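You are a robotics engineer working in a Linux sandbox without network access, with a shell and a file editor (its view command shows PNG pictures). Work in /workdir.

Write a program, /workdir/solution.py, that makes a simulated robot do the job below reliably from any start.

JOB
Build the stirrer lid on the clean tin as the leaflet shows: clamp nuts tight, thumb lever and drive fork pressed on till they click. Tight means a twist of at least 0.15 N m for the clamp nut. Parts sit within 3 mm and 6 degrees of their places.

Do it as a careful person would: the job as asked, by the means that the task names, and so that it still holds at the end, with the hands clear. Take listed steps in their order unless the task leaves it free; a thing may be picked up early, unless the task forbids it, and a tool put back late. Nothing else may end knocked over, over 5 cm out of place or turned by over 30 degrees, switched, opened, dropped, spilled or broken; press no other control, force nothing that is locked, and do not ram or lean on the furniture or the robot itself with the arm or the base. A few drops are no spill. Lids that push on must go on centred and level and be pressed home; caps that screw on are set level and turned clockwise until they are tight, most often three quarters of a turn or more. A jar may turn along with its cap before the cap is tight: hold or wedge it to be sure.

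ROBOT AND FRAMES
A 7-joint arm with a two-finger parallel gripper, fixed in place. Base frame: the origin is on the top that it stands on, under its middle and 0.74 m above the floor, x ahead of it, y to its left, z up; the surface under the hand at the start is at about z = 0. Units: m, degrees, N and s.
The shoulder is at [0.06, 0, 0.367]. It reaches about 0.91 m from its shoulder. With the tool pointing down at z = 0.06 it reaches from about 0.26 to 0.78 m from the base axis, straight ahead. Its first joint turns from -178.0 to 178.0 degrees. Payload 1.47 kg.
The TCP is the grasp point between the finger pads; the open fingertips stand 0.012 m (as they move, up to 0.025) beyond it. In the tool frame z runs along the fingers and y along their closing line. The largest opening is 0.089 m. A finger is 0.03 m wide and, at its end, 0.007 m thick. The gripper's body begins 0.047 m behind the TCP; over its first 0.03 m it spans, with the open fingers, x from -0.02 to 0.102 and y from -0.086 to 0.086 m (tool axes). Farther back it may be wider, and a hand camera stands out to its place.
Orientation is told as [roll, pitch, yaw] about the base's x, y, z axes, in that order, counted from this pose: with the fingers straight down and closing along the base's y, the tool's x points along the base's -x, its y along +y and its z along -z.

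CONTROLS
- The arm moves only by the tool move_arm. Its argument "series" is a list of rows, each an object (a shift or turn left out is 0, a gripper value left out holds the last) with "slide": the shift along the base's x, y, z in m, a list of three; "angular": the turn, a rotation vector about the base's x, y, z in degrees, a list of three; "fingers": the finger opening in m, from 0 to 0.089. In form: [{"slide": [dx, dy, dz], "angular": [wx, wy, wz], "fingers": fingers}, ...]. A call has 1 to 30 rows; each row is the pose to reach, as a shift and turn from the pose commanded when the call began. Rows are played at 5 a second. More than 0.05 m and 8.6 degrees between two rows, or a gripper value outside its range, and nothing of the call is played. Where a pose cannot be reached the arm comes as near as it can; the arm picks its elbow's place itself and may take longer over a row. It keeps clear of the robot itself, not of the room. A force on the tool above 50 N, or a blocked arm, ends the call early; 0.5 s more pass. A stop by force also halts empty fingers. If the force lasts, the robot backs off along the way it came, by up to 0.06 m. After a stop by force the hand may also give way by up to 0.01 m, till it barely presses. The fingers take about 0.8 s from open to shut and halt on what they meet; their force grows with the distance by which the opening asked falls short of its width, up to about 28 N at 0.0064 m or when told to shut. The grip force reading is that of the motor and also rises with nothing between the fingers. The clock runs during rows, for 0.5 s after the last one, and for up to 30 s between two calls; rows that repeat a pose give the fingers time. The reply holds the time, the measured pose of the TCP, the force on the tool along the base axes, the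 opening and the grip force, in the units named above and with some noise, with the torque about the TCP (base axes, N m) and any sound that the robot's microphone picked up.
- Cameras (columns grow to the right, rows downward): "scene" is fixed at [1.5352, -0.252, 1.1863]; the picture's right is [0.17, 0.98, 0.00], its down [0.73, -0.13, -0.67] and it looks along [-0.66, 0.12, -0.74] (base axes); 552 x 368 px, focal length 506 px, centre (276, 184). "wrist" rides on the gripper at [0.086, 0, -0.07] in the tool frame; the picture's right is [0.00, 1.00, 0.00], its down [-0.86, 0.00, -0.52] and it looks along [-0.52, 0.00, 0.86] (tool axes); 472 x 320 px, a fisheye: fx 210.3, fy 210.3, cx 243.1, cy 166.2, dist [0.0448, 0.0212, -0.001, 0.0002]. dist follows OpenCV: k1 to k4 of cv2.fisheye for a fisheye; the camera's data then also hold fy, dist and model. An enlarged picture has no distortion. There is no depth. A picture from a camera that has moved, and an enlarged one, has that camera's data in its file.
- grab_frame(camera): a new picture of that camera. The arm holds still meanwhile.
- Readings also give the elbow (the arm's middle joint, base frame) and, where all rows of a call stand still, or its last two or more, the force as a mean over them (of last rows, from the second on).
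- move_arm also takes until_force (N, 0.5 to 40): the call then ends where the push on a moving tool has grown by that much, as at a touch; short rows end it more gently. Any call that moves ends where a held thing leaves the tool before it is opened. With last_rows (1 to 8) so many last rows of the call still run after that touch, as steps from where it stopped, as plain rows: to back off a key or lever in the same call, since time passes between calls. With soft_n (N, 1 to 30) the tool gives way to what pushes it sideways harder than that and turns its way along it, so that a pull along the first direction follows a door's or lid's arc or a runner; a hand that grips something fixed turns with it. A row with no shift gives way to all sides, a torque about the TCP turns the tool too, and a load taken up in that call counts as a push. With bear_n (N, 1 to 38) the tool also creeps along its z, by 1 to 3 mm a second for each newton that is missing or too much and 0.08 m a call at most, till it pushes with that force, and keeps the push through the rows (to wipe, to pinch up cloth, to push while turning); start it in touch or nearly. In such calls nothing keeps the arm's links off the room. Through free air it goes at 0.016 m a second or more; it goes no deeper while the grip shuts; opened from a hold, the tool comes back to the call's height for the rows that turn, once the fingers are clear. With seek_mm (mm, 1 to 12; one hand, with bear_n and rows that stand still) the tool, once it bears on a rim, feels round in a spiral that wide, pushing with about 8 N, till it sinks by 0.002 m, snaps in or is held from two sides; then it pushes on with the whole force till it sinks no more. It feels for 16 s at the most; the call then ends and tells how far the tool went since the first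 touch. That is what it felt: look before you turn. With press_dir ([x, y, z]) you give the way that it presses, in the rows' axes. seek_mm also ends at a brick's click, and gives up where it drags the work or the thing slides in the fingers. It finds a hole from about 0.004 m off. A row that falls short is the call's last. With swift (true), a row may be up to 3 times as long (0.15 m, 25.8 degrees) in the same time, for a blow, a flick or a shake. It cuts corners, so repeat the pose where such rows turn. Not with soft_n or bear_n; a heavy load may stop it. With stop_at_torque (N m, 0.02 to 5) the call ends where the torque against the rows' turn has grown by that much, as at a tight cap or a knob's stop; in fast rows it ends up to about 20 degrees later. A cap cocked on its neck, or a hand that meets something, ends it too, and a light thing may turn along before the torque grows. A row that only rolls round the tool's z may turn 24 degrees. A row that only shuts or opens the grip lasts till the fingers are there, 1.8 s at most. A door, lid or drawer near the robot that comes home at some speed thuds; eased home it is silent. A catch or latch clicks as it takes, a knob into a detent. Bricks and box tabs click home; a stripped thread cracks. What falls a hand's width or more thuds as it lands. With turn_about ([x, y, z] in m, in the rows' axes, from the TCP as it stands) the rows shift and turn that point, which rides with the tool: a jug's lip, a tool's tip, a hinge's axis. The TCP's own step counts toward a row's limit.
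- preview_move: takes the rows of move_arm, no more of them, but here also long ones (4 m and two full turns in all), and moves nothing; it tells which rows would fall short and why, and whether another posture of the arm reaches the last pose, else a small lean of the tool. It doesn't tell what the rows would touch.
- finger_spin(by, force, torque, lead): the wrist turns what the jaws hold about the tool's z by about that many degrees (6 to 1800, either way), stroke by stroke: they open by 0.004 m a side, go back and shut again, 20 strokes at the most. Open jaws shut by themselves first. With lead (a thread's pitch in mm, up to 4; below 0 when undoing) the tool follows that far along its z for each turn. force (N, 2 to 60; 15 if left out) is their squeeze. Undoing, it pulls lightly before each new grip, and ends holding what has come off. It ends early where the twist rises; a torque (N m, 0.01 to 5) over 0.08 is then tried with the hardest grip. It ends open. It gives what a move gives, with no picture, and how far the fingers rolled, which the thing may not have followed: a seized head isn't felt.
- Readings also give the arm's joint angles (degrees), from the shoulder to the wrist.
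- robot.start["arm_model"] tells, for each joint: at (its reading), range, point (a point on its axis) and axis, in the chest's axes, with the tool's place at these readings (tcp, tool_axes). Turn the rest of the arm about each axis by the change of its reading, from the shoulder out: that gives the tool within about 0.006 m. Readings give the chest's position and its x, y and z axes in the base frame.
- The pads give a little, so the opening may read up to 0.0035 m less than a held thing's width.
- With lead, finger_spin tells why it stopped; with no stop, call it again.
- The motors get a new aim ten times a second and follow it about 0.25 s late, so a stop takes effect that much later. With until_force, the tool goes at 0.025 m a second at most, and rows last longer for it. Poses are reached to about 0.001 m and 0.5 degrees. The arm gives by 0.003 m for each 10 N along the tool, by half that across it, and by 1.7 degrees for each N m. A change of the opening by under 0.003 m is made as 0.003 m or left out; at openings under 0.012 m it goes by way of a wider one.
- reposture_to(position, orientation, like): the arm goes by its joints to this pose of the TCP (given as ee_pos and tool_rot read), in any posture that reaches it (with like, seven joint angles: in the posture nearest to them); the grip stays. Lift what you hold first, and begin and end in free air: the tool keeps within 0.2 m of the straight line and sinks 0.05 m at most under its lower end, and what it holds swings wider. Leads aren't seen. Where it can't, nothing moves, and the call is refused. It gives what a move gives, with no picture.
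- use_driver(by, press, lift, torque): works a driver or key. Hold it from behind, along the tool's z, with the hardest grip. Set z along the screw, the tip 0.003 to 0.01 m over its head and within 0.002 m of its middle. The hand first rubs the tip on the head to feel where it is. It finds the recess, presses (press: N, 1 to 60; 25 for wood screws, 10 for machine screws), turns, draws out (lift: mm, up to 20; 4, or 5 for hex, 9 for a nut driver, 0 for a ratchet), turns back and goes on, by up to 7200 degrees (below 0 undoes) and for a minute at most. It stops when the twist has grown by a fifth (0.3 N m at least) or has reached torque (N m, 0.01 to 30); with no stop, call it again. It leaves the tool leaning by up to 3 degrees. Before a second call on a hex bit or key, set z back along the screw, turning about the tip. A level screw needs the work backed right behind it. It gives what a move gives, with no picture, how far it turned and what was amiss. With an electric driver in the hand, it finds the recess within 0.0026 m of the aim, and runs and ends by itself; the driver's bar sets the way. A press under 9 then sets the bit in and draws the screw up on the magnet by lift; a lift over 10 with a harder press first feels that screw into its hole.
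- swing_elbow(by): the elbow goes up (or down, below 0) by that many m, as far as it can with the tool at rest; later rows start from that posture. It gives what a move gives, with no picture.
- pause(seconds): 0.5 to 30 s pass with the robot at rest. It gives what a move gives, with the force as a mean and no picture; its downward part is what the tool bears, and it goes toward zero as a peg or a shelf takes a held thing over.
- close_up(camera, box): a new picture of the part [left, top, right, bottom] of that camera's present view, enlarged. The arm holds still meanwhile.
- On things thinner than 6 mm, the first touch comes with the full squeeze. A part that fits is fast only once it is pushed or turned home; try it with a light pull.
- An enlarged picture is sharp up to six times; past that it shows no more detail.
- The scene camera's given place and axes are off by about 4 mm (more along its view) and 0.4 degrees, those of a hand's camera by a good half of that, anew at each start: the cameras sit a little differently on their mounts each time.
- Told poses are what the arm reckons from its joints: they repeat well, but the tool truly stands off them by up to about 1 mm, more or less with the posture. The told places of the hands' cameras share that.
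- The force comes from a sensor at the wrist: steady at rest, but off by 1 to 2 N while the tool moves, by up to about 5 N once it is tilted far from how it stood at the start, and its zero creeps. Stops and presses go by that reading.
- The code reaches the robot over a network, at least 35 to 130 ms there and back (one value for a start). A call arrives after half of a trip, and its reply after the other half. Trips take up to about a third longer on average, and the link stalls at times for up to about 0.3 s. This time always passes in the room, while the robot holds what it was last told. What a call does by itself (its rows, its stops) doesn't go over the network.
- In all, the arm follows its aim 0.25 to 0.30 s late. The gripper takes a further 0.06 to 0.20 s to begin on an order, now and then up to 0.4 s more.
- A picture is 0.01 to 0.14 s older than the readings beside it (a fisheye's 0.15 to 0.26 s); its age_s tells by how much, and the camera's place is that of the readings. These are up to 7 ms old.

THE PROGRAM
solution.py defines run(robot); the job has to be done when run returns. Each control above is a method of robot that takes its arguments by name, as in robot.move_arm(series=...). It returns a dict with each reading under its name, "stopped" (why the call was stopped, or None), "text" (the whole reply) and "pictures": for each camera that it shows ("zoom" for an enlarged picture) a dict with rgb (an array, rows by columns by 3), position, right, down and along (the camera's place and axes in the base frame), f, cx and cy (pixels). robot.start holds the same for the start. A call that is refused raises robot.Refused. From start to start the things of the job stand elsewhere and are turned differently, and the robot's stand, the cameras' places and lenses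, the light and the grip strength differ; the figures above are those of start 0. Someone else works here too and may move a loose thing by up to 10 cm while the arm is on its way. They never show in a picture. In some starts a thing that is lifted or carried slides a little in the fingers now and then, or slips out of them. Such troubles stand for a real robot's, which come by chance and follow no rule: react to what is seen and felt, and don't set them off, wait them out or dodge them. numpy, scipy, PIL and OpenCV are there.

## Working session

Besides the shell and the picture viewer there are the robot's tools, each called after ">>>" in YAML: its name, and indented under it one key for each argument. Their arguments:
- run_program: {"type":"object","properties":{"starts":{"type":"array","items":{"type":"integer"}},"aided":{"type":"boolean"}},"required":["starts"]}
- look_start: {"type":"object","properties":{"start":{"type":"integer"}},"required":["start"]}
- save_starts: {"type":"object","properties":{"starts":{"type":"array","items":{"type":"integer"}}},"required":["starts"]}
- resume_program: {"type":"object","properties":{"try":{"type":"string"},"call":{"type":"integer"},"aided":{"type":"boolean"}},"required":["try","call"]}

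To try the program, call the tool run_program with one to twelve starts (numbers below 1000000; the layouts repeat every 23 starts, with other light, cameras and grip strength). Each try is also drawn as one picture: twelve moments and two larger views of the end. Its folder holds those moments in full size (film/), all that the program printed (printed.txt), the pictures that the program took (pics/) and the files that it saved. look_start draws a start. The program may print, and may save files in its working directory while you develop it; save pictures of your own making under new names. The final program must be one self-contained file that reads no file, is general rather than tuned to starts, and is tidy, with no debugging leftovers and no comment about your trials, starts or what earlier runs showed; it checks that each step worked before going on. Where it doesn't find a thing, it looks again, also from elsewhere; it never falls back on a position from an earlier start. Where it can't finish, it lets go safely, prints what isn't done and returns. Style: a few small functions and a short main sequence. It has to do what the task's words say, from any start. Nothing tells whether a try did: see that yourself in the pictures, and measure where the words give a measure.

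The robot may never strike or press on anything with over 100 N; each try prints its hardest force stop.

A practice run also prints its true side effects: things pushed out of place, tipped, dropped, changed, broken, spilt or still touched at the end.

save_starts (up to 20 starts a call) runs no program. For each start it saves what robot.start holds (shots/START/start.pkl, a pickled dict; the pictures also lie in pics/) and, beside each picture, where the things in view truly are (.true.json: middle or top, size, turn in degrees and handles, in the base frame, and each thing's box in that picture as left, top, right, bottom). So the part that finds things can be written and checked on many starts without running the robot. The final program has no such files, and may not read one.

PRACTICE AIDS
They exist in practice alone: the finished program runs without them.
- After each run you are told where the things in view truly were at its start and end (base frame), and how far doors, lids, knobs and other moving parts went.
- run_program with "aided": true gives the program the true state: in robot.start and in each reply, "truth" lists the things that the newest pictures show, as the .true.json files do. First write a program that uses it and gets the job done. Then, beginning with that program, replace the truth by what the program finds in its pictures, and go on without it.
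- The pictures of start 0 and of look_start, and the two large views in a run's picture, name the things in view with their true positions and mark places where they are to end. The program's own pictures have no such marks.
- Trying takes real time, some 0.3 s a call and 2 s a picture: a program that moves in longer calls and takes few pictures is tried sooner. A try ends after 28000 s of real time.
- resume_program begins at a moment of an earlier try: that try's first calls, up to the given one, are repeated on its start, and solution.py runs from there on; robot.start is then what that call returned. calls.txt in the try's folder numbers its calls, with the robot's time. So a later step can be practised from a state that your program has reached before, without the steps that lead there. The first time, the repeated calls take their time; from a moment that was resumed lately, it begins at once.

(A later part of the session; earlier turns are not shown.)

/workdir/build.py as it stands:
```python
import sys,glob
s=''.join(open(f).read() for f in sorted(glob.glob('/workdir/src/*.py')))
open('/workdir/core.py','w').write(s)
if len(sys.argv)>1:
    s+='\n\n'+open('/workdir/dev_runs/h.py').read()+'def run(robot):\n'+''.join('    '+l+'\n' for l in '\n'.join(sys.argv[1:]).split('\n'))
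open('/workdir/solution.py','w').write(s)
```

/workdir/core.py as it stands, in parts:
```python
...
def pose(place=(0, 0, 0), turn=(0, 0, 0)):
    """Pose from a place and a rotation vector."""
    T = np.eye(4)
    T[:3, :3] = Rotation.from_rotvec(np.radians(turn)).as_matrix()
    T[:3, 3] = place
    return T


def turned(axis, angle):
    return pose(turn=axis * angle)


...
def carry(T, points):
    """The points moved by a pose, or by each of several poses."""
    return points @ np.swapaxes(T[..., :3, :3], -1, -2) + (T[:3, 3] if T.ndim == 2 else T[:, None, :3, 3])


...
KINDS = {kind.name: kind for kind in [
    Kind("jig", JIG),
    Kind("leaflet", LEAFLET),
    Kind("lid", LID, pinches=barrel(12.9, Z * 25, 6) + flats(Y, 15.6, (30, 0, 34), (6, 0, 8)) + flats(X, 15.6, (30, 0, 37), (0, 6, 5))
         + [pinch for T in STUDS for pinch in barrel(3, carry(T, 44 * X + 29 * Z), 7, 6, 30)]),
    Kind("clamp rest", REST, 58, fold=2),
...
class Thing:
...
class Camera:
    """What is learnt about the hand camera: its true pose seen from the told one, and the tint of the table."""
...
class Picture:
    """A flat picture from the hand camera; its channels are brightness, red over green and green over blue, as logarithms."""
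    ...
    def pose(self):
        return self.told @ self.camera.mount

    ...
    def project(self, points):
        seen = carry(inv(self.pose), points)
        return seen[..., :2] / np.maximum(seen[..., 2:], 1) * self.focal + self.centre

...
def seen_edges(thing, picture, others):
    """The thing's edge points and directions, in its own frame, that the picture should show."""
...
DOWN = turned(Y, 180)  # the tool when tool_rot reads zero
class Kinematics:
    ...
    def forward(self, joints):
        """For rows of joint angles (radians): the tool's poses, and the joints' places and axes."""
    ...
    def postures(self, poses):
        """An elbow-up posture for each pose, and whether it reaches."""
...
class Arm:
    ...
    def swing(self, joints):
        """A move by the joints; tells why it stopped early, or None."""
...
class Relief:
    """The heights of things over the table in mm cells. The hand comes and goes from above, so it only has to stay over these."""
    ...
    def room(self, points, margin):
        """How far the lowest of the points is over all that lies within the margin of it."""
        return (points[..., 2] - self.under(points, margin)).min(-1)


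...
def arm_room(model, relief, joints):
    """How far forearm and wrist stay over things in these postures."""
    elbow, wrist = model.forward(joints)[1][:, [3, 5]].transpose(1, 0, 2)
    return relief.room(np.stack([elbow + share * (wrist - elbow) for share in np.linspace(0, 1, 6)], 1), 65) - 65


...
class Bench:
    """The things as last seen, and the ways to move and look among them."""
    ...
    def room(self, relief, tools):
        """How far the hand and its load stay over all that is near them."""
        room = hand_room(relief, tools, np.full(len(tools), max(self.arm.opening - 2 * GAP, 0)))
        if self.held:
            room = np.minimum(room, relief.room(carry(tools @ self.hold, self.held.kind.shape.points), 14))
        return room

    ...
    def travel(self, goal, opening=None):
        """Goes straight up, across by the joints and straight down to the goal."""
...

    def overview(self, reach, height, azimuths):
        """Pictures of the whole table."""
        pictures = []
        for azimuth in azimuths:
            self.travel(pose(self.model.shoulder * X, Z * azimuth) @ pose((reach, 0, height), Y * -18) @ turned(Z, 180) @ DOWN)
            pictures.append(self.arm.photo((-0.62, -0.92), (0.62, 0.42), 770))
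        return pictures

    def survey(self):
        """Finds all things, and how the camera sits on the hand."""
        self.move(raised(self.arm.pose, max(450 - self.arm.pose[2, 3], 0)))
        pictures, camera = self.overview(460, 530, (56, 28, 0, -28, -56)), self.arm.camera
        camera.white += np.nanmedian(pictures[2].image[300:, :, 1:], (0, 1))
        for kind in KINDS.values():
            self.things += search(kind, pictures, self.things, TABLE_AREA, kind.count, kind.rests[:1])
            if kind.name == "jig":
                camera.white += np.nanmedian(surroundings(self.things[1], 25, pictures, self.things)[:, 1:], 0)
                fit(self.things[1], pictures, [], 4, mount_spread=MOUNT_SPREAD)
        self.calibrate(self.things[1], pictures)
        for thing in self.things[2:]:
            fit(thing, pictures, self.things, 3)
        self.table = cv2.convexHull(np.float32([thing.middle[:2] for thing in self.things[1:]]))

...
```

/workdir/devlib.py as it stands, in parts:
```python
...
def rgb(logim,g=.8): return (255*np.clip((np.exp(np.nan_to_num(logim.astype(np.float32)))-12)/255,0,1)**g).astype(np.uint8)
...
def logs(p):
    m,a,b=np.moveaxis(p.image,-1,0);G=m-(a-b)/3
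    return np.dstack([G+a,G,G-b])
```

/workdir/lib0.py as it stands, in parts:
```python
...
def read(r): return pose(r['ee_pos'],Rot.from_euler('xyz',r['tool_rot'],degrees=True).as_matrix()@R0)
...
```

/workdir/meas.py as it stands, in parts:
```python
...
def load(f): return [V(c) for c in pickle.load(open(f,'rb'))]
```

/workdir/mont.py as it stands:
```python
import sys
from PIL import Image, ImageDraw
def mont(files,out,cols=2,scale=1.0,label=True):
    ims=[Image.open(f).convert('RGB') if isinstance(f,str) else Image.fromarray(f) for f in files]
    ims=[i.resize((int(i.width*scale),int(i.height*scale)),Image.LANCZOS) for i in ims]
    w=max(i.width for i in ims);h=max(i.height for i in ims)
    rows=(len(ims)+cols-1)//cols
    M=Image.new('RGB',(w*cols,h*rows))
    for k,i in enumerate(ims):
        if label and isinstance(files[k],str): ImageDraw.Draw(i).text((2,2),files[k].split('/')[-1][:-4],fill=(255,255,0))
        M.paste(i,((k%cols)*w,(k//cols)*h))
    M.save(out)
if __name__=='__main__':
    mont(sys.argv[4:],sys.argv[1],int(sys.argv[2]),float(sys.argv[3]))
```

```bash
cd /workdir && cat runs/009_start10/log.txt; cat > tmp/t.py <<'E'
from devlib import *
from core import *
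class R: start=pickle.load(open('shots/10/start.pkl','rb'))
b=Bench(R());a=b.arm;rel=Relief(b.things)
print(a.pose.round(2),np.degrees(a.joints))
for az in (56,28,0,-28,-56):
    T=pose(b.model.shoulder * X, Z * az) @ pose((460, 0, 530), Y * -18) @ turned(Z, 180) @ DOWN
    q,ok=b.model.postures(T);print(np.degrees(q).round(),ok,b.room(rel,T[None]),arm_room(b.model,rel,q),b.model.forward(q)[1][0,[3,5]].round())
print(arm_room(b.model,rel,a.joints[None]),b.room(rel,a.pose[None]))
E
./py tmp/t.py
```

```text
1 move_arm {} rows=4 t=1.4 ee_pos=[378.3, -101.9, 449.7] tool_rot=[0.1, -0.2, 0.0] ft_force=[0.1, -0.1, 0.0] mean force=[-0.1, 0.04, 0.1] ft_torque=[0.0, 0.02, 0.0] width=88.8 gripper_force=0.0
[[  -1.    -0.     0.   378.4]
 [   0.     1.     0.  -101.9]
 [  -0.     0.    -1.   408.5]
 [   0.     0.     0.     1. ]] [-88.6 -50.7  46.9 127.6  34.6  91.8 126.8]
[[ 56. -16.   0. 106.  -0.  72.   0.]] [ True] [510.70379426] [168.1986405] [[ 43. -26. 663.]
 [234. 258. 741.]]
[[ 28. -16.   0. 106.  -0.  72.   0.]] [ True] [510.70379426] [168.19497283] [[ 33. -15. 663.]
 [335. 146. 741.]]
[[  0. -16.   0. 106.  -0.  72.   0.]] [ True] [510.70379426] [168.19017702] [[ 29.  -0. 663.]
 [372.   0. 741.]]
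[[-28. -16.   0. 106.  -0.  72.   0.]] [ True] [510.70379426] [168.18537334] [[  33.   14.  663.]
 [ 335. -146.  741.]]
[[-56. -16.   0. 106.  -0.  72.   0.]] [ True] [510.70379426] [168.1816888] [[  43.   26.  663.]
 [ 234. -258.  741.]]
[415.46956938] [393.2660751]
```

```bash
cd /workdir && python - <<'E'
s=open('src/f_bench.py').read()
s=s.replace('''        pictures = []
        for azimuth in azimuths:
            self.travel(pose(self.model.shoulder * X, Z * azimuth) @ pose((reach, 0, height), Y * -18) @ turned(Z, 180) @ DOWN)
''','''        pictures = []
        for azimuth in azimuths if self.arm.pose[1, 3] > 0 else azimuths[::-1]:
            self.travel(self.lookout(reach, height, azimuth))
''').replace('''    def overview(self''','''    def lookout(self, reach, height, azimuth):
        return pose(self.model.shoulder * X, Z * azimuth) @ pose((reach, 0, height), Y * -18) @ turned(Z, 180) @ DOWN

    def overview(self''').replace('''        pictures, camera = self.overview(''','''        x, y, _ = self.arm.pose[:3, 3] - self.model.shoulder
        self.arm.swing(self.model.postures(self.lookout(460, 530, np.degrees(np.arctan2(y, x))))[0][0])
        pictures, camera = self.overview(''')
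open('src/f_bench.py','w').write(s)
E
python build.py "steps(begin(robot),0,3)"; cat > tmp/t.py <<'E'
from devlib import *
from core import *
for s in range(12):
    class R: start=pickle.load(open(f'shots/{s}/start.pkl','rb'))
    b=Bench(R());a=b.arm;rel=Relief(b.things)
    x,y,_=a.pose[:3,3]-b.model.shoulder
    q=b.model.postures(b.lookout(460,530,np.degrees(np.arctan2(y,x))))[0][0]
    P=np.linspace(a.joints,q,30);T=b.model.forward(P)[0]
    print(np.degrees(a.joints).round(),a.pose[:3,3].round(),arm_room(b.model,rel,P).min().round(),T[:,2,3].min().round())
E
./py tmp/t.py
```

```text
[  44.  -12.   -7.  124.   -2.   68. -142.] [392. 247. 358.] 146.0 358.0
[  57.  -19.    7.  125.    2.   74. -117.] [221. 346. 394.] 158.0 394.0
[  39.    3.    6.  109.   -0.   68. -135.] [407. 346. 357.] 151.0 357.0
[  55.  -27.    6.  136.    3.   71. -120.] [217. 300. 369.] 135.0 369.0
[  29.    4.   10.  115.   -1.   62. -142.] [443. 299. 314.] 142.0 314.0
[-54. -15.  27. 123.   7.  71. 149.] [ 431. -169.  376.] 152.0 377.0
[  98.  -32.  -72.  126.  -32.   69. -137.] [466. 122. 315.] 117.0 316.0
[  91.  -42.  -65.  126.  -38.   78. -138.] [457.  70. 342.] 125.0 342.0
[-55. -13.  31. 131.   8.  60. 152.] [ 437. -152.  312.] 126.0 311.0
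[  36.    4.    7.  114.   -1.   62. -136.] [417. 334. 318.] 143.0 318.0
[-89. -51.  47. 128.  35.  92. 127.] [ 378. -102.  408.] 128.0 409.0
[  32.    0.    7.  108.   -0.   71. -141.] [433. 302. 375.] 157.0 375.0
```

>>> run_program:
  starts: [10]

```text
start 10: the program ran to its end; ended at 210 s after 193 calls; force stops 0; side effects: none; picture: runs/010_start10/film.png
truly, at the start (base frame, m): stirrer paddle middle [0.768, -0.366, 0.092], turned 19.0 degrees; stirrer lid middle [0.219, -0.23, 0.027], turned -39.0 degrees; shaft seal middle [0.331, 0.035, 0.007], turned 168.0 degrees; rim clamp middle [0.411, -0.488, 0.007], turned 64.0 degrees; rim clamp middle [0.398, -0.362, 0.007], turned 133.0 degrees; rim clamp middle [0.47, -0.519, 0.007], turned 0.0 degrees; rim clamp middle [0.484, -0.357, 0.007], turned -129.0 degrees; pouring slide middle [0.647, -0.245, 0.012], turned -11.0 degrees; lever spring middle [0.629, -0.543, 0.009], turned 22.0 degrees; clamp nut middle [0.316, -0.363, 0.011], turned 44.0 degrees; clamp nut middle [0.516, -0.388, 0.011], turned -157.0 degrees; clamp nut middle [0.577, -0.176, 0.011], turned 92.0 degrees; clamp nut middle [0.576, -0.448, 0.011], turned 71.0 degrees; thumb lever middle [0.322, -0.045, 0.006], turned -126.0 degrees; drive fork middle [0.352, -0.087, 0.008], turned -117.0 degrees; leaflet middle [0.479, 0.136, 0.133], turned -36.0 degrees
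truly, at the end (base frame, m): stirrer paddle middle [0.425, -0.212, 0.104], turned -44.0 degrees; stirrer lid middle [0.444, -0.231, 0.152], turned -45.0 degrees; shaft seal middle [0.426, -0.213, 0.2], turned 124.0 degrees; rim clamp middle [0.411, -0.488, 0.007], turned 64.0 degrees; rim clamp middle [0.398, -0.362, 0.007], turned 133.0 degrees; rim clamp middle [0.47, -0.519, 0.007], turned 0.0 degrees; rim clamp middle [0.484, -0.357, 0.007], turned -129.0 degrees; pouring slide middle [0.647, -0.245, 0.012], turned -11.0 degrees; lever spring middle [0.629, -0.543, 0.009], turned 22.0 degrees; clamp nut middle [0.316, -0.363, 0.011], turned 44.0 degrees; clamp nut middle [0.516, -0.388, 0.011], turned -157.0 degrees; clamp nut middle [0.577, -0.176, 0.011], turned 92.0 degrees; clamp nut middle [0.576, -0.448, 0.011], turned 71.0 degrees; thumb lever middle [0.322, -0.045, 0.006], turned -126.0 degrees; drive fork middle [0.352, -0.087, 0.008], turned -117.0 degrees; leaflet middle [0.479, 0.136, 0.133], turned -36.0 degrees
survey 69 93
0 paddle n116 139s s0.53 [-0.1, 1.7, -1.9, 0.4, 0.1, 0.4]
1 lid n162 183s s0.63 [0.5, -0.5, 2.1, 0.0, 0.2, 0.1]
2 seal n193 213s s0.83 [0.6, 0.7, 34.2, 0.0, 0.4, 15.0]
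```

```bash
cd /workdir && cut -c1-200 runs/010_start10/detail.txt
```

```text
[32]   search jig [(np.float64(0.56), [431.7, -219.4, 73.7])]
[32]   fit jig n5 s0.63 d[0.2, -1.3, -0.0] r[-0.0, -0.0, -0.3] at[431.9, -220.7, 73.7]
[32]   search leaflet [(np.float64(0.28), [401.9, 194.3, 132.9])]
[32]   search lid [(np.float64(0.61), [219.3, -229.6, 26.4])]
[32]   search clamp rest [(np.float64(0.62), [529.5, -503.2, 5.8])]
[32]   search paddle [(np.float64(0.55), [767.9, -368.3, 90.7])]
[32]   search lever [(np.float64(0.76), [323.3, -45.7, 6.0])]
[32]   search seal [(np.float64(0.71), [332.5, 34.2, 6.6])]
[32]   search clamp [(np.float64(0.76), [410.0, -488.4, 6.5]), (np.float64(0.73), [483.2, -358.2, 6.4]), (np.float64(0.67), [468.6, -520.4, 6.5]), (np.float64(0.63), [397.8, -362.9, 6.1])]
[32]   search nut [(np.float64(0.53), [316.1, -363.1, 10.4]), (np.float64(0.45), [574.4, -449.8, 10.9]), (np.float64(0.44), [577.3, -177.6, 11.1]), (np.float64(0.4), [515.4, -389.5, 11.1])]
[32]   search slide [(np.float64(0.62), [646.9, -246.8, 11.8])]
[32]   search fork [(np.float64(0.59), [352.9, -87.0, 7.5])]
[32]   search spring [(np.float64(0.62), [627.4, -544.9, 8.8])]
[69]   fit jig n11 s0.66 d[0.2, 1.1, 0.5] r[0.2, -0.1, 0.1] at[432.1, -219.6, 74.2]
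[69]   fit jig n11 s0.66 d[-0.0, 0.0, 0.1] r[0.0, -0.0, 0.0] at[432.1, -219.5, 74.3]
[69]   fit leaflet n5 s0.29 d[-1.0, 0.8, 0.3] r[-0.1, -0.1, 0.2] at[400.9, 195.1, 133.1]
[69]   fit lid n5 s0.62 d[0.1, 0.3, 0.2] r[0.0, 0.0, -0.2] at[219.4, -229.3, 26.6]
[69]   fit clamp rest n5 s0.64 d[1.2, 1.3, 0.4] r[-0.0, 0.1, 0.1] at[530.7, -501.9, 6.2]
[69]   fit paddle n5 s0.56 d[1.1, 1.9, 0.6] r[0.0, 0.1, 0.8] at[769.1, -366.4, 91.3]
[69]   fit lever n5 s0.77 d[-0.0, 0.7, 0.6] r[0.1, 0.0, 0.2] at[323.2, -45.0, 6.6]
[69]   fit seal n5 s0.71 d[-0.3, 0.7, 0.2] r[0.0, 0.0, -0.5] at[332.2, 34.9, 6.8]
[69]   fit clamp n5 s0.79 d[1.1, 0.8, -0.1] r[-0.0, 0.0, 0.1] at[411.0, -487.6, 6.4]
[69]   fit clamp n5 s0.74 d[0.8, 1.2, 0.1] r[-0.0, -0.0, 0.0] at[484.0, -357.0, 6.4]
[69]   fit clamp n5 s0.68 d[1.3, 1.1, 0.1] r[-0.0, 0.0, 0.1] at[469.9, -519.3, 6.7]
[69]   fit clamp n5 s0.65 d[0.7, 0.8, -0.0] r[-0.0, -0.0, 0.5] at[398.5, -362.1, 6.1]
[69]   fit nut n5 s0.58 d[0.8, 0.7, -0.4] r[0.0, -0.0, 0.2] at[316.9, -362.3, 10.0]
[69]   fit nut n5 s0.46 d[1.2, 1.3, 0.1] r[0.0, -0.0, 0.1] at[575.6, -448.4, 11.0]
[69]   fit nut n5 s0.43 d[0.1, 1.1, 0.3] r[0.0, -0.0, -1.3] at[577.3, -176.5, 11.4]
[69]   fit nut n5 s0.39 d[0.7, 1.2, 0.2] r[-0.0, 0.0, -1.1] at[516.1, -388.4, 11.3]
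[69]   fit slide n5 s0.64 d[0.6, 1.4, 0.0] r[0.0, 0.0, -0.1] at[647.5, -245.3, 11.9]
[69]   fit fork n5 s0.60 d[-0.1, 0.7, 0.1] r[0.0, -0.0, -0.2] at[352.8, -86.2, 7.6]
[69]   fit spring n5 s0.44 d[0.5, 0.5, -0.1] r[0.0, 0.0, 14.5] at[628.0, -544.4, 8.7]
[69] mount [-1.8, 1.0, -1.0, 0.2, 0.2, -0.0]
[69] STEP 0 paddle
[69]   plan paddle [769.1, -366.4, 91.3] c1.7 w8 t32/32 to[424.9, -212.3, 13.1] at[-37.0, 0.0, 75.7]
[70]   grip 16.0 -> 16.0 0.0N f[-0.4, -0.1, -0.0]
[77]   fit paddle n1 s0.54 d[-1.1, -0.0, -1.1] r[-0.1, -0.0, 1.6] at[768.0, -366.4, 90.1]
[82]   fit paddle n2 s0.59 d[-0.1, 0.0, -0.7] r[-0.1, -0.0, 0.2] at[767.9, -366.4, 89.5]
[84]   line {'until_force': 5} left[0.4, 0.2, -0.1] f[-0.4, -0.4, 0.2] w16.0  
[85]   grip 0.0 -> 8.1 27.5N f[-0.4, -0.4, 0.2]
[90]   fit paddle n1 s0.57 d[0.2, 0.1, -0.0] r[-0.1, 0.1, -0.1] at[768.0, -366.1, 114.7] hand
[99]   fit jig n1 s0.56 d[-0.4, 0.3, -0.1] r[-0.0, 0.0, 0.0] at[431.7, -219.2, 74.2]
[99]   fit paddle n1 s0.50 d[-0.3, -0.2, -0.2] r[0.1, -0.2, 0.9] at[425.0, -212.0, 253.5] hand
[104]   fit jig n2 s0.63 d[0.2, -0.1, -0.1] r[-0.0, 0.0, 0.0] at[431.9, -219.3, 74.1]
[104]   fit paddle n1 s0.51 d[-0.1, -0.2, -0.2] r[0.2, 0.1, -0.7] at[425.6, -211.6, 229.0] hand
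[107]   line {'until_force': 4} left[0.2, -1.1, -0.2] f[-0.4, -0.3, -0.3] w8.1  
[109]   line {'until_force': 6} left[0.4, 0.2, 1.0] f[-0.3, -0.1, -0.3] w8.1  
[110]   line {'until_force': 5} left[0.5, 0.1, 2.7] f[-0.6, 0.0, 0.6] w8.1 stopped in row 10: the force on the tool changed by as much as was asked; the commanded pose now lies on the row's line, as f
[111]   grip 15.0 -> 14.8 0.0N f[-0.4, -0.1, 0.2]
[116]   fit paddle n1 s0.53 d[0.1, 0.4, -0.6] r[0.2, -0.2, 0.4] at[425.4, -211.4, 101.5]
[116] STEP 1 lid
[116]   plan lid [219.4, -229.3, 26.6] c0.2 w16 t-7/-6 to[424.7, -212.0, 122.9] at[-6.1, 0.0, 23.0]
[118]   grip 23.6 -> 23.7 0.0N f[-0.3, -0.0, 0.1]
[125]   fit lid n1 s0.64 d[-0.2, -0.1, 0.3] r[0.0, -0.0, 0.2] at[219.2, -229.4, 26.8]
[130]   fit lid n2 s0.69 d[-0.1, 0.0, 0.2] r[0.0, -0.0, 0.0] at[219.1, -229.4, 27.0]
[132]   line {'until_force': 5} left[0.4, -0.0, -0.5] f[-0.4, -0.1, 0.2] w23.7  
[133]   grip 7.6 -> 16.0 21.5N f[-0.6, -0.2, 0.6]
[138]   fit lid n1 s0.57 d[-0.3, -0.7, -0.2] r[-0.0, -0.2, -0.5] at[220.1, -228.3, 51.9] hand
[146]   fit jig n1 s0.49 d[0.2, -0.1, 0.1] r[-0.0, -0.0, 0.0] at[432.1, -219.4, 74.2]
[146]   fit lid n1 s0.59 d[-0.1, 0.1, 0.1] r[-0.2, 0.1, 0.2] at[443.1, -230.3, 252.3] hand
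[151]   fit jig n2 s0.54 d[0.1, 0.1, 0.1] r[-0.0, -0.0, -0.0] at[432.2, -219.4, 74.4]
[151]   fit lid n1 s0.58 d[-0.0, -0.4, -0.3] r[-0.1, -0.0, 0.1] at[442.7, -230.3, 227.3] hand
[154]   line {'until_force': 4} left[-0.4, 0.5, -0.7] f[-0.4, -0.2, -1.5] w16.0  
[155]   line {'until_force': 6} left[-0.5, -0.3, 0.2] f[-0.3, -0.1, -1.4] w16.0  
[156]   line {'until_force': 5} left[0.3, -0.7, 6.2] f[-0.5, -0.3, -0.1] w16.0 stopped in row 6: the force on the tool changed by as much as was asked; the commanded pose now lies on the row's line, a
[157]   grip 22.6 -> 22.4 0.1N f[-0.3, -0.1, 0.2]
[162]   fit lid n1 s0.63 d[-0.1, -0.2, -0.3] r[-0.1, -0.1, -0.0] at[443.4, -231.2, 151.5]
[162] STEP 2 seal
[162]   plan seal [332.2, 34.9, 6.8] c0.2 w20 t0/0 to[425.0, -212.9, 157.7] at[0.0, 0.0, 21.5]
[164]   grip 28.0 -> 27.6 0.0N f[-0.5, -0.0, 0.1]
[169]   fit seal n1 s0.76 d[-0.5, -0.3, -0.2] r[-0.0, 0.0, 0.2] at[331.8, 34.7, 6.6]
[171]   fit seal n2 s0.78 d[-0.1, 0.0, -0.0] r[-0.0, 0.0, -1.7] at[331.6, 34.7, 6.6]
[173]   line {'until_force': 5} left[0.4, 0.2, -0.3] f[-0.2, -0.0, 0.2] w27.6  
[174]   grip 12.0 -> 19.6 20.4N f[-0.2, -0.1, 0.4]
[176]   fit seal n1 s0.65 d[-1.1, -0.3, 0.3] r[0.0, -0.9, 0.0] at[331.0, 35.0, 30.9] hand
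[182]   fit lid n1 s0.59 d[-0.3, 0.2, -0.0] r[0.0, -0.0, 0.0] at[443.2, -231.0, 151.5]
[182]   fit seal n1 s0.77 d[-0.4, -0.4, 0.3] r[-0.0, -0.4, -0.0] at[424.5, -211.5, 235.2] hand
[185]   fit lid n2 s0.60 d[0.1, 0.1, 0.0] r[0.0, 0.0, 0.1] at[443.3, -230.9, 151.5]
[185]   fit seal n1 s0.78 d[0.1, -0.1, 0.3] r[-0.1, -0.1, -0.0] at[425.6, -212.5, 210.9] hand
[188]   line {'until_force': 4} left[0.3, -0.3, 1.2] f[-0.4, -0.1, 0.4] w19.6  
[189]   line {'until_force': 6} left[1.2, -0.8, 29.5] f[-0.9, 0.1, 0.6] w19.6 stopped in row 4: the force on the tool changed by as much as was asked; the commanded pose now lies on the row's line, as
[190]   line {'until_force': 5} left[1.4, -0.8, 37.5] f[-0.6, 0.1, 0.6] w19.6 stopped in row 5: the force on the tool changed by as much as was asked; the commanded pose now lies on the row's line, as
[191]   grip 27.0 -> 26.8 0.1N f[-0.5, -0.2, 0.2]
[193]   fit seal n1 s0.83 d[-0.4, 0.7, 0.8] r[0.0, 0.2, 0.0] at[425.8, -212.7, 198.9]
```

View /workdir/runs/010_start10/film.png

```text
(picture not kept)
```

```bash
cd /workdir && grep -E "^(110|111|15[4-7]|18[6-9]|19[01]) " runs/010_start10/log.txt | cut -c1-420; cat >> devlib.py <<'E'
def load_fit(path):
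    import core
    im,told,mount,white,focal,centre,tool,opening,name,T0,T1,oth=pickle.load(open(path,'rb'))
    p=core.Picture(np.zeros((4,4,3),np.float32),told,core.Camera(mount,white),focal,centre,tool,opening);p.image=im.astype(np.float32)
    return p,core.Thing(core.KINDS[name],T1),T0,[core.Thing(core.KINDS[n],T) for n,T in oth]
def show(paths,out='/workdir/tmp/a.png',size=520,cols=3,edges=True,g=.65):
    import core
    ims=[]
    for f in paths:
        p,t,T0,oth=load_fit(f);k=size/max(p.image.shape[:2])
        im=cv2.resize(rgb(logs(p),g),None,fx=k,fy=k,interpolation=cv2.INTER_AREA if k<1 else cv2.INTER_CUBIC)
        if edges:
            P,_=core.seen_edges(t,p,oth)
            for u in (p.project(core.carry(t.pose,P))+.5)*k-.5: cv2.circle(im,tuple(np.round(u*16).astype(int)),10,(0,255,0),-1,cv2.LINE_AA,4)
        c=np.zeros((size,size,3),np.uint8);c[:im.shape[0],:im.shape[1]]=im[:size,:size];cv2.putText(c,f.split('/')[-1][:-4],(4,14),0,.5,(255,255,0));ims.append(c)
    while len(ims)%cols:ims.append(ims[0]*0)
    cv2.imwrite(out,np.vstack([np.hstack(ims[i:i+cols]) for i in range(0,len(ims),cols)])[...,::-1])
E
cat > sh.py <<'E'
from devlib import *
a=sys.argv[1:];d=glob.glob(f'runs/{a[0]}*')[0];raw='raw' in a;size=([int(x[1:]) for x in a if x[0]=='@'] or [520])[0]
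F=[sorted(glob.glob(f'{d}/f{int(x.split(":")[0]):04d}_{(x+":").split(":")[1]}*'))[0] for x in a[1:] if x[0].isdigit()]
show(F,edges=not raw,size=size,cols=min(len(F),1600//size))
E
./py sh.py 010 162 182:lid 193 raw
```

```text
110 move_arm {'until_force': 5} rows=11 t=126.3 ee_pos=[422.9, -203.2, 185.5] tool_rot=[0.2, 32.4, 105.1] ft_force=[-0.6, 0.0, 0.6] ft_torque=[0.02, 0.0, 0.03] width=8.1 gripper_force=28.6 STOP stopped in row 10: the force on the tool changed by as much as was asked; the commanded pose now lies on the row's line, as far along as the tool got
111 move_arm {} rows=1 t=127.8 ee_pos=[422.9, -203.2, 185.4] tool_rot=[0.1, 32.4, 105.1] ft_force=[-0.4, -0.1, 0.1] mean force=[-0.38, -0.06, 0.22] ft_torque=[0.01, -0.03, 0.04] width=14.8 gripper_force=0.0
154 move_arm {'until_force': 4} rows=10 t=163.6 ee_pos=[448.6, -237.1, 238.6] tool_rot=[-0.3, -6.0, 134.4] ft_force=[-0.4, -0.2, -1.5] mean force=[-0.36, -0.2, -1.47] ft_torque=[0.0, -0.09, 0.0] width=16.0 gripper_force=22.0
155 move_arm {'until_force': 6} rows=24 t=168.9 ee_pos=[448.5, -237.9, 175.5] tool_rot=[-0.2, -6.6, 134.9] ft_force=[-0.4, 0.0, -1.3] mean force=[-0.31, -0.1, -1.41] ft_torque=[-0.02, -0.08, 0.0] width=16.0 gripper_force=21.3
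156 move_arm {'until_force': 5} rows=11 t=170.8 ee_pos=[449.3, -238.3, 173.5] tool_rot=[-0.2, -6.7, 134.9] ft_force=[-0.5, -0.3, -0.1] ft_torque=[-0.02, -0.15, 0.0] width=16.0 gripper_force=21.8 STOP stopped in row 6: the force on the tool changed by as much as was asked; the commanded pose now lies on the row's line, as far along as the tool got
157 move_arm {} rows=1 t=172.3 ee_pos=[449.5, -237.3, 173.5] tool_rot=[-0.2, -6.6, 134.9] ft_force=[-0.3, -0.1, 0.1] mean force=[-0.29, -0.13, 0.25] ft_torque=[0.01, -0.04, 0.0] width=22.4 gripper_force=0.1
186 move_arm {} rows=3 t=200.6 ee_pos=[424.9, -213.6, 229.7] tool_rot=[0.1, 1.3, 150.2] ft_force=[-0.2, -0.1, 0.5] mean force=[-0.26, 0.08, 0.3] ft_torque=[0.02, -0.02, 0.0] width=19.6 gripper_force=20.8
187 move_arm {} rows=3 t=201.8 ee_pos=[424.9, -213.7, 229.7] tool_rot=[-0.3, 1.1, 150.2] ft_force=[-0.3, 0.0, 0.4] mean force=[-0.37, 0.05, 0.31] ft_torque=[0.01, -0.04, 0.0] width=19.6 gripper_force=20.5
188 move_arm {'until_force': 4} rows=9 t=204.2 ee_pos=[425.5, -214.0, 224.3] tool_rot=[-0.3, 1.1, 150.2] ft_force=[-0.5, 0.0, 0.4] mean force=[-0.39, -0.13, 0.38] ft_torque=[0.01, -0.06, 0.01] width=19.6 gripper_force=20.4
189 move_arm {'until_force': 6} rows=14 t=205.5 ee_pos=[426.4, -214.5, 220.6] tool_rot=[-0.3, 1.1, 150.1] ft_force=[-0.9, 0.1, 0.6] ft_torque=[0.03, -0.08, 0.0] width=19.6 gripper_force=20.7 STOP stopped in row 4: the force on the tool changed by as much as was asked; the commanded pose now lies on the row's line, as far along as the tool got
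190 move_arm {'until_force': 5} rows=30 t=207.0 ee_pos=[426.6, -214.5, 220.6] tool_rot=[-0.3, 1.1, 150.2] ft_force=[-0.6, 0.1, 0.6] ft_torque=[0.03, -0.03, 0.0] width=19.6 gripper_force=21.0 STOP stopped in row 5: the force on the tool changed by as much as was asked; the commanded pose now lies on the row's line, as far along as the tool got
191 move_arm {} rows=1 t=208.5 ee_pos=[426.2, -213.7, 220.6] tool_rot=[0.2, 1.3, 150.2] ft_force=[-0.2, -0.2, 0.2] mean force=[-0.46, -0.17, 0.24] ft_torque=[0.04, -0.01, 0.0] width=26.8 gripper_force=0.1
```

View /workdir/tmp/a.png

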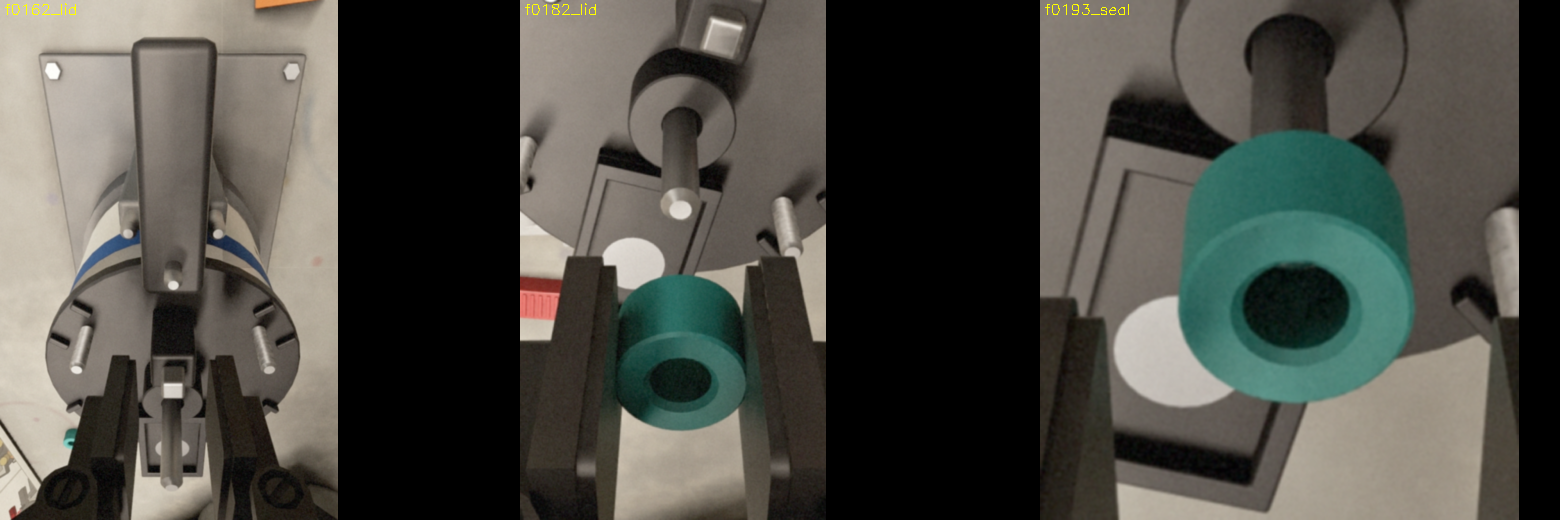

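```bash
cd /workdir && python build.py "b=restore(robot,'/workdir/runs/010_start10/st1.pkl');a=b.arm;T=a.pose
for k in range(12):
    a.note(a.robot.move_arm(series=[{'slide':[0,0,-.0008]}]*3));print(r1(a.pose[:3,3]-T[:3,3]),r1(a.force),a.reply['ft_torque'],a.reply.get('sound'))
print(a.reply['text'])"
```

```text
(no output)
```

>>> resume_program:
  try: "010_start10"
  call: 156

```text
start 10: the program ran to its end; ended at 186 s after 13 calls; force stops 0; side effects: wt lid is still touched; picture: runs/011_start10/film.png
truly, at the start (base frame, m): stirrer paddle middle [0.768, -0.366, 0.092], turned 19.0 degrees; stirrer lid middle [0.219, -0.23, 0.027], turned -39.0 degrees; shaft seal middle [0.331, 0.035, 0.007], turned 168.0 degrees; rim clamp middle [0.411, -0.488, 0.007], turned 64.0 degrees; rim clamp middle [0.398, -0.362, 0.007], turned 133.0 degrees; rim clamp middle [0.47, -0.519, 0.007], turned 0.0 degrees; rim clamp middle [0.484, -0.357, 0.007], turned -129.0 degrees; pouring slide middle [0.647, -0.245, 0.012], turned -11.0 degrees; lever spring middle [0.629, -0.543, 0.009], turned 22.0 degrees; clamp nut middle [0.316, -0.363, 0.011], turned 44.0 degrees; clamp nut middle [0.516, -0.388, 0.011], turned -157.0 degrees; clamp nut middle [0.577, -0.176, 0.011], turned 92.0 degrees; clamp nut middle [0.576, -0.448, 0.011], turned 71.0 degrees; thumb lever middle [0.322, -0.045, 0.006], turned -126.0 degrees; drive fork middle [0.352, -0.087, 0.008], turned -117.0 degrees; leaflet middle [0.479, 0.136, 0.133], turned -36.0 degrees
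truly, at the end (base frame, m): stirrer paddle middle [0.426, -0.213, 0.104], turned -48.0 degrees; stirrer lid middle [0.444, -0.232, 0.152], turned -45.0 degrees; shaft seal middle [0.331, 0.035, 0.007], turned 168.0 degrees; rim clamp middle [0.411, -0.488, 0.007], turned 64.0 degrees; rim clamp middle [0.398, -0.362, 0.007], turned 133.0 degrees; rim clamp middle [0.47, -0.519, 0.007], turned 0.0 degrees; rim clamp middle [0.484, -0.357, 0.007], turned -129.0 degrees; pouring slide middle [0.647, -0.245, 0.012], turned -11.0 degrees; lever spring middle [0.629, -0.543, 0.009], turned 22.0 degrees; clamp nut middle [0.316, -0.363, 0.011], turned 44.0 degrees; clamp nut middle [0.516, -0.388, 0.011], turned -157.0 degrees; clamp nut middle [0.577, -0.176, 0.011], turned 92.0 degrees; clamp nut middle [0.576, -0.448, 0.011], turned 71.0 degrees; thumb lever middle [0.322, -0.045, 0.006], turned -126.0 degrees; drive fork middle [0.352, -0.087, 0.008], turned -117.0 degrees; clamp rest middle [0.531, -0.502, 0.006], turned -45.0 degrees
[0.0, 0.0, 0.0] [-0.4, 0.1, 0.3] [-0.07, -0.03, 0.01] None
[0.4, 0.7, 0.2] [-0.9, -0.9, 2.5] [0.15, 0.04, 0.06] None
[0.7, 0.7, 0.2] [-1.8, 0.2, 5.3] [-0.04, -0.08, -0.04] None
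[0.8, 0.6, 0.2] [-1.2, 0.8, 6.6] [-0.07, -0.07, -0.04] None
[0.8, 0.6, 0.2] [-1.3, 0.9, 6.7] [-0.15, -0.01, -0.03] None
[0.8, 0.5, -0.2] [-2.1, 1.4, 8.8] [-0.13, -0.02, -0.01] None
[-0.8, 0.5, -5.4] [-3.2, 1.5, 8.8] [0.05, -0.09, 0.0] None
[-0.2, 0.6, -5.4] [-0.3, -0.2, 0.5] [0.1, -0.04, -0.01] None
[-0.2, 0.6, -5.4] [-1.2, 0.5, 2.9] [0.17, 0.11, 0.02] None
[-0.2, 0.6, -5.4] [-2.2, 1.2, 5.4] [0.03, -0.06, -0.08] None
[-0.1, 0.7, -5.4] [-3.2, 2.1, 7.7] [-0.05, 0.1, -0.04] None
[-0.6, 1.0, -6.7] [-3.6, 1.8, 6.2] [-0.06, 0.1, -0.03] None
t: 186.0
ee_pos: [0.4485, -0.2372, 0.1668]
tool_rot: [0.0, -6.6, 134.8]
ft_force: [-4.3, 2.2, 6.8]
mean force: [-3.61, 1.84, 6.15]
ft_torque: [-0.06, 0.1, -0.03]
width: 0.016
gripper_force: 21.7
joint angles: [-38.3, 15.7, 6.4, 124.8, -0.3, 46.0, 13.5]
elbow: [0.1649, -0.0761, 0.6352]
joints allow a turn about the tool's z of: [170.0, -230.0]
chest position: [0.0001, -0.0001, 0.3671]
chest axes: [[1.0, 0.0, 0.0001], [0.0, 1.0, -0.0001], [-0.0001, 0.0001, 1.0]]
```

>>> resume_program:
  try: "010_start10"
  call: 190

```text
start 10: the program ran to its end; ended at 222 s after 13 calls; force stops 0; side effects: wt seal is still touched; picture: runs/012_start10/film.png
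truly, at the start (base frame, m): stirrer paddle middle [0.768, -0.366, 0.092], turned 19.0 degrees; stirrer lid middle [0.219, -0.23, 0.027], turned -39.0 degrees; shaft seal middle [0.331, 0.035, 0.007], turned 168.0 degrees; rim clamp middle [0.411, -0.488, 0.007], turned 64.0 degrees; rim clamp middle [0.398, -0.362, 0.007], turned 133.0 degrees; rim clamp middle [0.47, -0.519, 0.007], turned 0.0 degrees; rim clamp middle [0.484, -0.357, 0.007], turned -129.0 degrees; pouring slide middle [0.647, -0.245, 0.012], turned -11.0 degrees; lever spring middle [0.629, -0.543, 0.009], turned 22.0 degrees; clamp nut middle [0.316, -0.363, 0.011], turned 44.0 degrees; clamp nut middle [0.516, -0.388, 0.011], turned -157.0 degrees; clamp nut middle [0.577, -0.176, 0.011], turned 92.0 degrees; clamp nut middle [0.576, -0.448, 0.011], turned 71.0 degrees; thumb lever middle [0.322, -0.045, 0.006], turned -126.0 degrees; drive fork middle [0.352, -0.087, 0.008], turned -117.0 degrees; leaflet middle [0.479, 0.136, 0.133], turned -36.0 degrees
truly, at the end (base frame, m): stirrer paddle middle [0.426, -0.213, 0.104], turned -45.0 degrees; stirrer lid middle [0.444, -0.231, 0.152], turned -45.0 degrees; shaft seal middle [0.427, -0.213, 0.196], turned 123.0 degrees; rim clamp middle [0.411, -0.488, 0.007], turned 64.0 degrees; rim clamp middle [0.398, -0.362, 0.007], turned 133.0 degrees; rim clamp middle [0.47, -0.519, 0.007], turned 0.0 degrees; rim clamp middle [0.484, -0.357, 0.007], turned -129.0 degrees; pouring slide middle [0.647, -0.245, 0.012], turned -11.0 degrees; lever spring middle [0.629, -0.543, 0.009], turned 22.0 degrees; clamp nut middle [0.316, -0.363, 0.011], turned 44.0 degrees; clamp nut middle [0.516, -0.388, 0.011], turned -157.0 degrees; clamp nut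 middle [0.577, -0.176, 0.011], turned 92.0 degrees; clamp nut middle [0.576, -0.448, 0.011], turned 71.0 degrees; thumb lever middle [0.322, -0.045, 0.006], turned -126.0 degrees; drive fork middle [0.352, -0.087, 0.008], turned -117.0 degrees; clamp rest middle [0.531, -0.502, 0.006], turned -45.0 degrees
[0.0, -0.1, 0.0] [-1.0, 0.0, 2.6] [0.04, -0.03, 0.0] None
[0.0, -0.1, 0.0] [-1.1, 0.0, 2.8] [0.06, -0.01, 0.0] None
[0.3, -0.3, 0.0] [-1.5, 0.4, 4.8] [0.04, 0.01, 0.0] None
[-0.1, -0.4, -0.1] [-1.5, 0.9, 6.3] [0.07, 0.04, -0.01] None
[0.6, -0.9, 0.0] [-2.2, 1.0, 8.7] [0.08, 0.03, 0.0] None
[0.7, -1.2, 0.0] [-2.4, 1.3, 10.0] [0.07, 0.08, -0.01] None
[0.6, -1.2, -0.2] [-2.4, 1.4, 10.1] [0.13, 0.05, -0.01] None
[-0.3, -0.5, -3.4] [-2.5, 1.2, 10.5] [0.05, 0.06, 0.0] None
[0.7, -1.0, -3.3] [-1.9, 0.9, 8.0] [0.03, 0.02, 0.0] None
[0.7, -1.0, -3.4] [-1.9, 0.9, 7.9] [0.04, 0.01, 0.0] None
[0.6, -0.7, -4.2] [-2.2, 0.7, 8.6] [0.04, 0.0, 0.0] None
[0.6, -1.0, -4.2] [-3.1, 1.9, 10.3] [0.09, 0.03, 0.0] None
t: 222.2
ee_pos: [0.4271, -0.2143, 0.2165]
tool_rot: [-0.3, 1.4, 150.2]
ft_force: [-3.1, 1.8, 10.4]
mean force: [-3.11, 1.89, 10.31]
ft_torque: [0.09, 0.03, 0.0]
width: 0.0196
gripper_force: 20.8
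joint angles: [-27.3, 0.2, -3.1, 137.0, 0.5, 41.4, -0.9]
elbow: [0.106, -0.0271, 0.6601]
joints allow a turn about the tool's z of: [170.0, -170.0]
chest position: [0.0001, -0.0001, 0.3671]
chest axes: [[1.0, 0.0, 0.0002], [0.0, 1.0, -0.0001], [-0.0002, 0.0001, 1.0]]
```

```bash
cd /workdir && python build.py "b=restore(robot,'/workdir/runs/010_start10/st3.pkl');a=b.arm
s=b.all('seal')[0];T=a.pose.copy();T[:3,:3]=(turned(Z,150)@DOWN)[:3,:3];T[:3,3]=carry(s.pose,Z*(14+25+4));a.grip(11);a.line(T);print(a.opening,r1(a.pose[:3,3]))
for k in range(30):
    a.note(a.robot.move_arm(series=[{'slide':[0,0,-.001]},{'slide':[0,0,-.002]}]+[{'slide':[0,0,-.002]}]*2));print(r1(a.pose[:3,3]-T[:3,3]),r1(a.force),a.reply.get('sound') or '')
    if a.force[2]>36:break
a.line(raised(a.pose,50))
for n in ('seal','lid'):
    t=b.all(n)[0];t.pose=raised(b.all('lid')[0].pose,32.5) if n=='seal' else t.pose;fit(t,[b.picture(near(t),10)],b.things,4,(2,2,4,1,1,3));print(n,p6(t.pose))"
```

```text
(no output)
```

>>> resume_program:
  try: "010_start10"
  call: 193

```text
start 10: the program ran to its end; ended at 255 s after 37 calls; force stops 0; side effects: wt paddle is still touched; wt seal is still touched; picture: runs/013_start10/film.png
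truly, at the start (base frame, m): stirrer paddle middle [0.768, -0.366, 0.092], turned 19.0 degrees; stirrer lid middle [0.219, -0.23, 0.027], turned -39.0 degrees; shaft seal middle [0.331, 0.035, 0.007], turned 168.0 degrees; rim clamp middle [0.411, -0.488, 0.007], turned 64.0 degrees; rim clamp middle [0.398, -0.362, 0.007], turned 133.0 degrees; rim clamp middle [0.47, -0.519, 0.007], turned 0.0 degrees; rim clamp middle [0.484, -0.357, 0.007], turned -129.0 degrees; pouring slide middle [0.647, -0.245, 0.012], turned -11.0 degrees; lever spring middle [0.629, -0.543, 0.009], turned 22.0 degrees; clamp nut middle [0.316, -0.363, 0.011], turned 44.0 degrees; clamp nut middle [0.516, -0.388, 0.011], turned -157.0 degrees; clamp nut middle [0.577, -0.176, 0.011], turned 92.0 degrees; clamp nut middle [0.576, -0.448, 0.011], turned 71.0 degrees; thumb lever middle [0.322, -0.045, 0.006], turned -126.0 degrees; drive fork middle [0.352, -0.087, 0.008], turned -117.0 degrees; leaflet middle [0.479, 0.136, 0.133], turned -36.0 degrees
truly, at the end (base frame, m): stirrer paddle middle [0.424, -0.211, 0.136], turned -44.0 degrees; stirrer lid middle [0.443, -0.23, 0.152], turned -45.0 degrees; shaft seal middle [0.425, -0.212, 0.198], turned 125.0 degrees; rim clamp middle [0.411, -0.488, 0.007], turned 64.0 degrees; rim clamp middle [0.398, -0.362, 0.007], turned 133.0 degrees; rim clamp middle [0.47, -0.519, 0.007], turned 0.0 degrees; rim clamp middle [0.484, -0.357, 0.007], turned -129.0 degrees; pouring slide middle [0.647, -0.245, 0.012], turned -11.0 degrees; lever spring middle [0.629, -0.543, 0.009], turned 22.0 degrees; clamp nut middle [0.316, -0.363, 0.011], turned 44.0 degrees; clamp nut middle [0.516, -0.388, 0.011], turned -157.0 degrees; clamp nut middle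 [0.577, -0.176, 0.011], turned 92.0 degrees; clamp nut middle [0.576, -0.448, 0.011], turned 71.0 degrees; thumb lever middle [0.322, -0.045, 0.006], turned -126.0 degrees; drive fork middle [0.352, -0.087, 0.008], turned -117.0 degrees; leaflet middle [0.479, 0.136, 0.133], turned -36.0 degrees
10.8 [426.4, -212.8, 235.4]
[0.7, 0.1, -1.6] [-0.4, -0.2, 0.3] 
[-0.1, -0.2, -3.5] [-0.2, 0.0, 1.0] 
[0.3, -0.1, -3.6] [-1.2, 0.6, 4.3] 
[1.0, -0.8, -3.8] [-0.6, 1.0, 7.0] 
[0.8, -0.5, -5.8] [-1.6, 1.2, 6.9] 
[1.3, -0.9, -7.3] [-2.1, 1.4, 9.1] 
[1.6, -0.7, -7.4] [-3.1, 1.6, 11.6] 
[1.6, -0.3, -9.2] [-4.0, 1.9, 13.0] 
[1.5, -0.6, -10.3] [-5.1, 2.9, 16.2] 
[1.5, -0.5, -11.6] [-5.6, 3.7, 16.5] 
[1.5, -0.2, -14.1] [-5.3, 2.9, 16.1] 
[1.4, -0.6, -15.5] [-5.6, 4.1, 16.5] 
[1.2, -1.0, -18.2] [-5.7, 3.7, 16.5] 
[1.3, -0.6, -19.2] [-5.5, 2.7, 16.3] 
[1.0, -0.7, -21.9] [-5.6, 3.7, 16.5] 
[1.1, -0.6, -23.8] [-5.0, 3.4, 16.1] 
[1.2, -0.8, -26.1] [-4.9, 3.5, 16.1] 
[1.2, -0.8, -28.2] [-5.1, 3.5, 16.2] 
[1.3, -0.3, -29.6] [-5.3, 2.4, 16.1] 
[1.1, -0.6, -31.7] [-5.6, 3.8, 16.5] 
[1.1, -0.7, -34.1] [-5.4, 3.7, 16.5] 
[1.4, -0.5, -35.4] [-5.3, 2.3, 16.2] 
[1.1, -0.5, -38.0] [-5.5, 3.1, 16.4] 
[1.2, -0.5, -38.3] [-6.8, 3.3, 19.4] 
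[1.2, -0.6, -38.4] [-8.8, 5.7, 24.1] 
[1.2, -0.5, -38.4] [-10.6, 5.5, 28.1] 
[1.2, -0.6, -38.5] [-12.6, 6.5, 32.4] 
[1.6, -1.5, -38.4] [-13.4, 7.2, 36.0] 
seal [428.0, -214.3, 160.3, -0.2, -0.2, -44.7]
lid [424.3, -211.4, 125.4, 0.0, 0.1, -45.1]
```

```bash
cd /workdir && cut -d' ' -f1,2,6-8,12-14,22-30 runs/013_start10/log.txt | awk 'NR<12 || NR>26' | cut -c1-200; cat runs/013_start10/detail.txt; ./py sh.py 013 $(ls runs/013_start10/ | grep '^f0' | sed 's/f0*//; s/_/:/; s/.pkl//') raw
```

```text
194 pause t=211.4 ee_pos=[425.8, -213.6, 150.2] ft_force=[-0.6, 0.4, 0.0] width=26.8 gripper_force=0.0
195 move_arm ee_pos=[425.8, -213.6, 250.3] ft_force=[-0.2, 0.1, 0.1] width=10.8 gripper_force=0.0
196 move_arm ee_pos=[426.4, -212.8, 235.4] ft_force=[-0.7, -0.3, 0.2] width=10.8 gripper_force=0.1
197 move_arm ee_pos=[426.8, -212.8, 233.4] ft_force=[-0.5, 0.0, 0.2] width=10.8 gripper_force=0.1
198 move_arm ee_pos=[426.0, -213.1, 231.5] ft_force=[-0.1, 0.0, 1.1] width=10.8 gripper_force=0.1
199 move_arm ee_pos=[426.4, -213.0, 231.4] ft_force=[-1.1, 0.7, 4.3] width=10.8 gripper_force=0.0
200 move_arm ee_pos=[427.1, -213.7, 231.2] ft_force=[-0.4, 1.1, 6.7] width=10.8 gripper_force=0.0
201 move_arm ee_pos=[426.9, -213.4, 229.2] ft_force=[-1.6, 1.1, 6.9] width=11.2 gripper_force=0.5
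202 move_arm ee_pos=[427.4, -213.8, 227.7] ft_force=[-2.1, 1.5, 9.2] width=11.2 gripper_force=0.5
203 move_arm ee_pos=[427.7, -213.6, 227.6] ft_force=[-3.2, 1.7, 11.3] width=11.2 gripper_force=0.9
204 move_arm ee_pos=[427.7, -213.2, 225.8] ft_force=[-4.3, 1.8, 12.8] width=11.2 gripper_force=0.5
220 move_arm ee_pos=[427.3, -213.4, 196.7] ft_force=[-6.7, 3.1, 19.1] width=11.2 gripper_force=0.2
221 move_arm ee_pos=[427.3, -213.5, 196.6] ft_force=[-9.0, 5.5, 24.2] width=11.2 gripper_force=1.4
222 move_arm ee_pos=[427.3, -213.4, 196.6] ft_force=[-10.5, 5.5, 28.1] width=11.6 gripper_force=1.5
223 move_arm ee_pos=[427.3, -213.5, 196.5] ft_force=[-12.6, 6.8, 32.5] width=11.6 gripper_force=2.2
224 move_arm ee_pos=[427.7, -214.4, 196.6] ft_force=[-12.5, 6.8, 35.3] width=8.5 gripper_force=7.5
225 move_arm ee_pos=[425.6, -213.3, 229.7] ft_force=[-0.4, 0.0, -0.1] width=8.1 gripper_force=4.2
226 close_up 
227 close_up 
228 close_up 
229 close_up 
230 close_up 
[195]   grip 11.0 -> 10.8 0.0N f[-0.4, 0.0, 0.2]
[226]   fit seal n1 s0.00 d[3.2, -1.7, 2.6] r[-0.3, -0.2, 0.0] at[427.9, -214.2, 167.3]
[230]   fit lid n1 s0.64 d[-0.5, 1.0, 0.2] r[-0.1, -0.0, -0.3] at[442.7, -229.8, 151.7]
```

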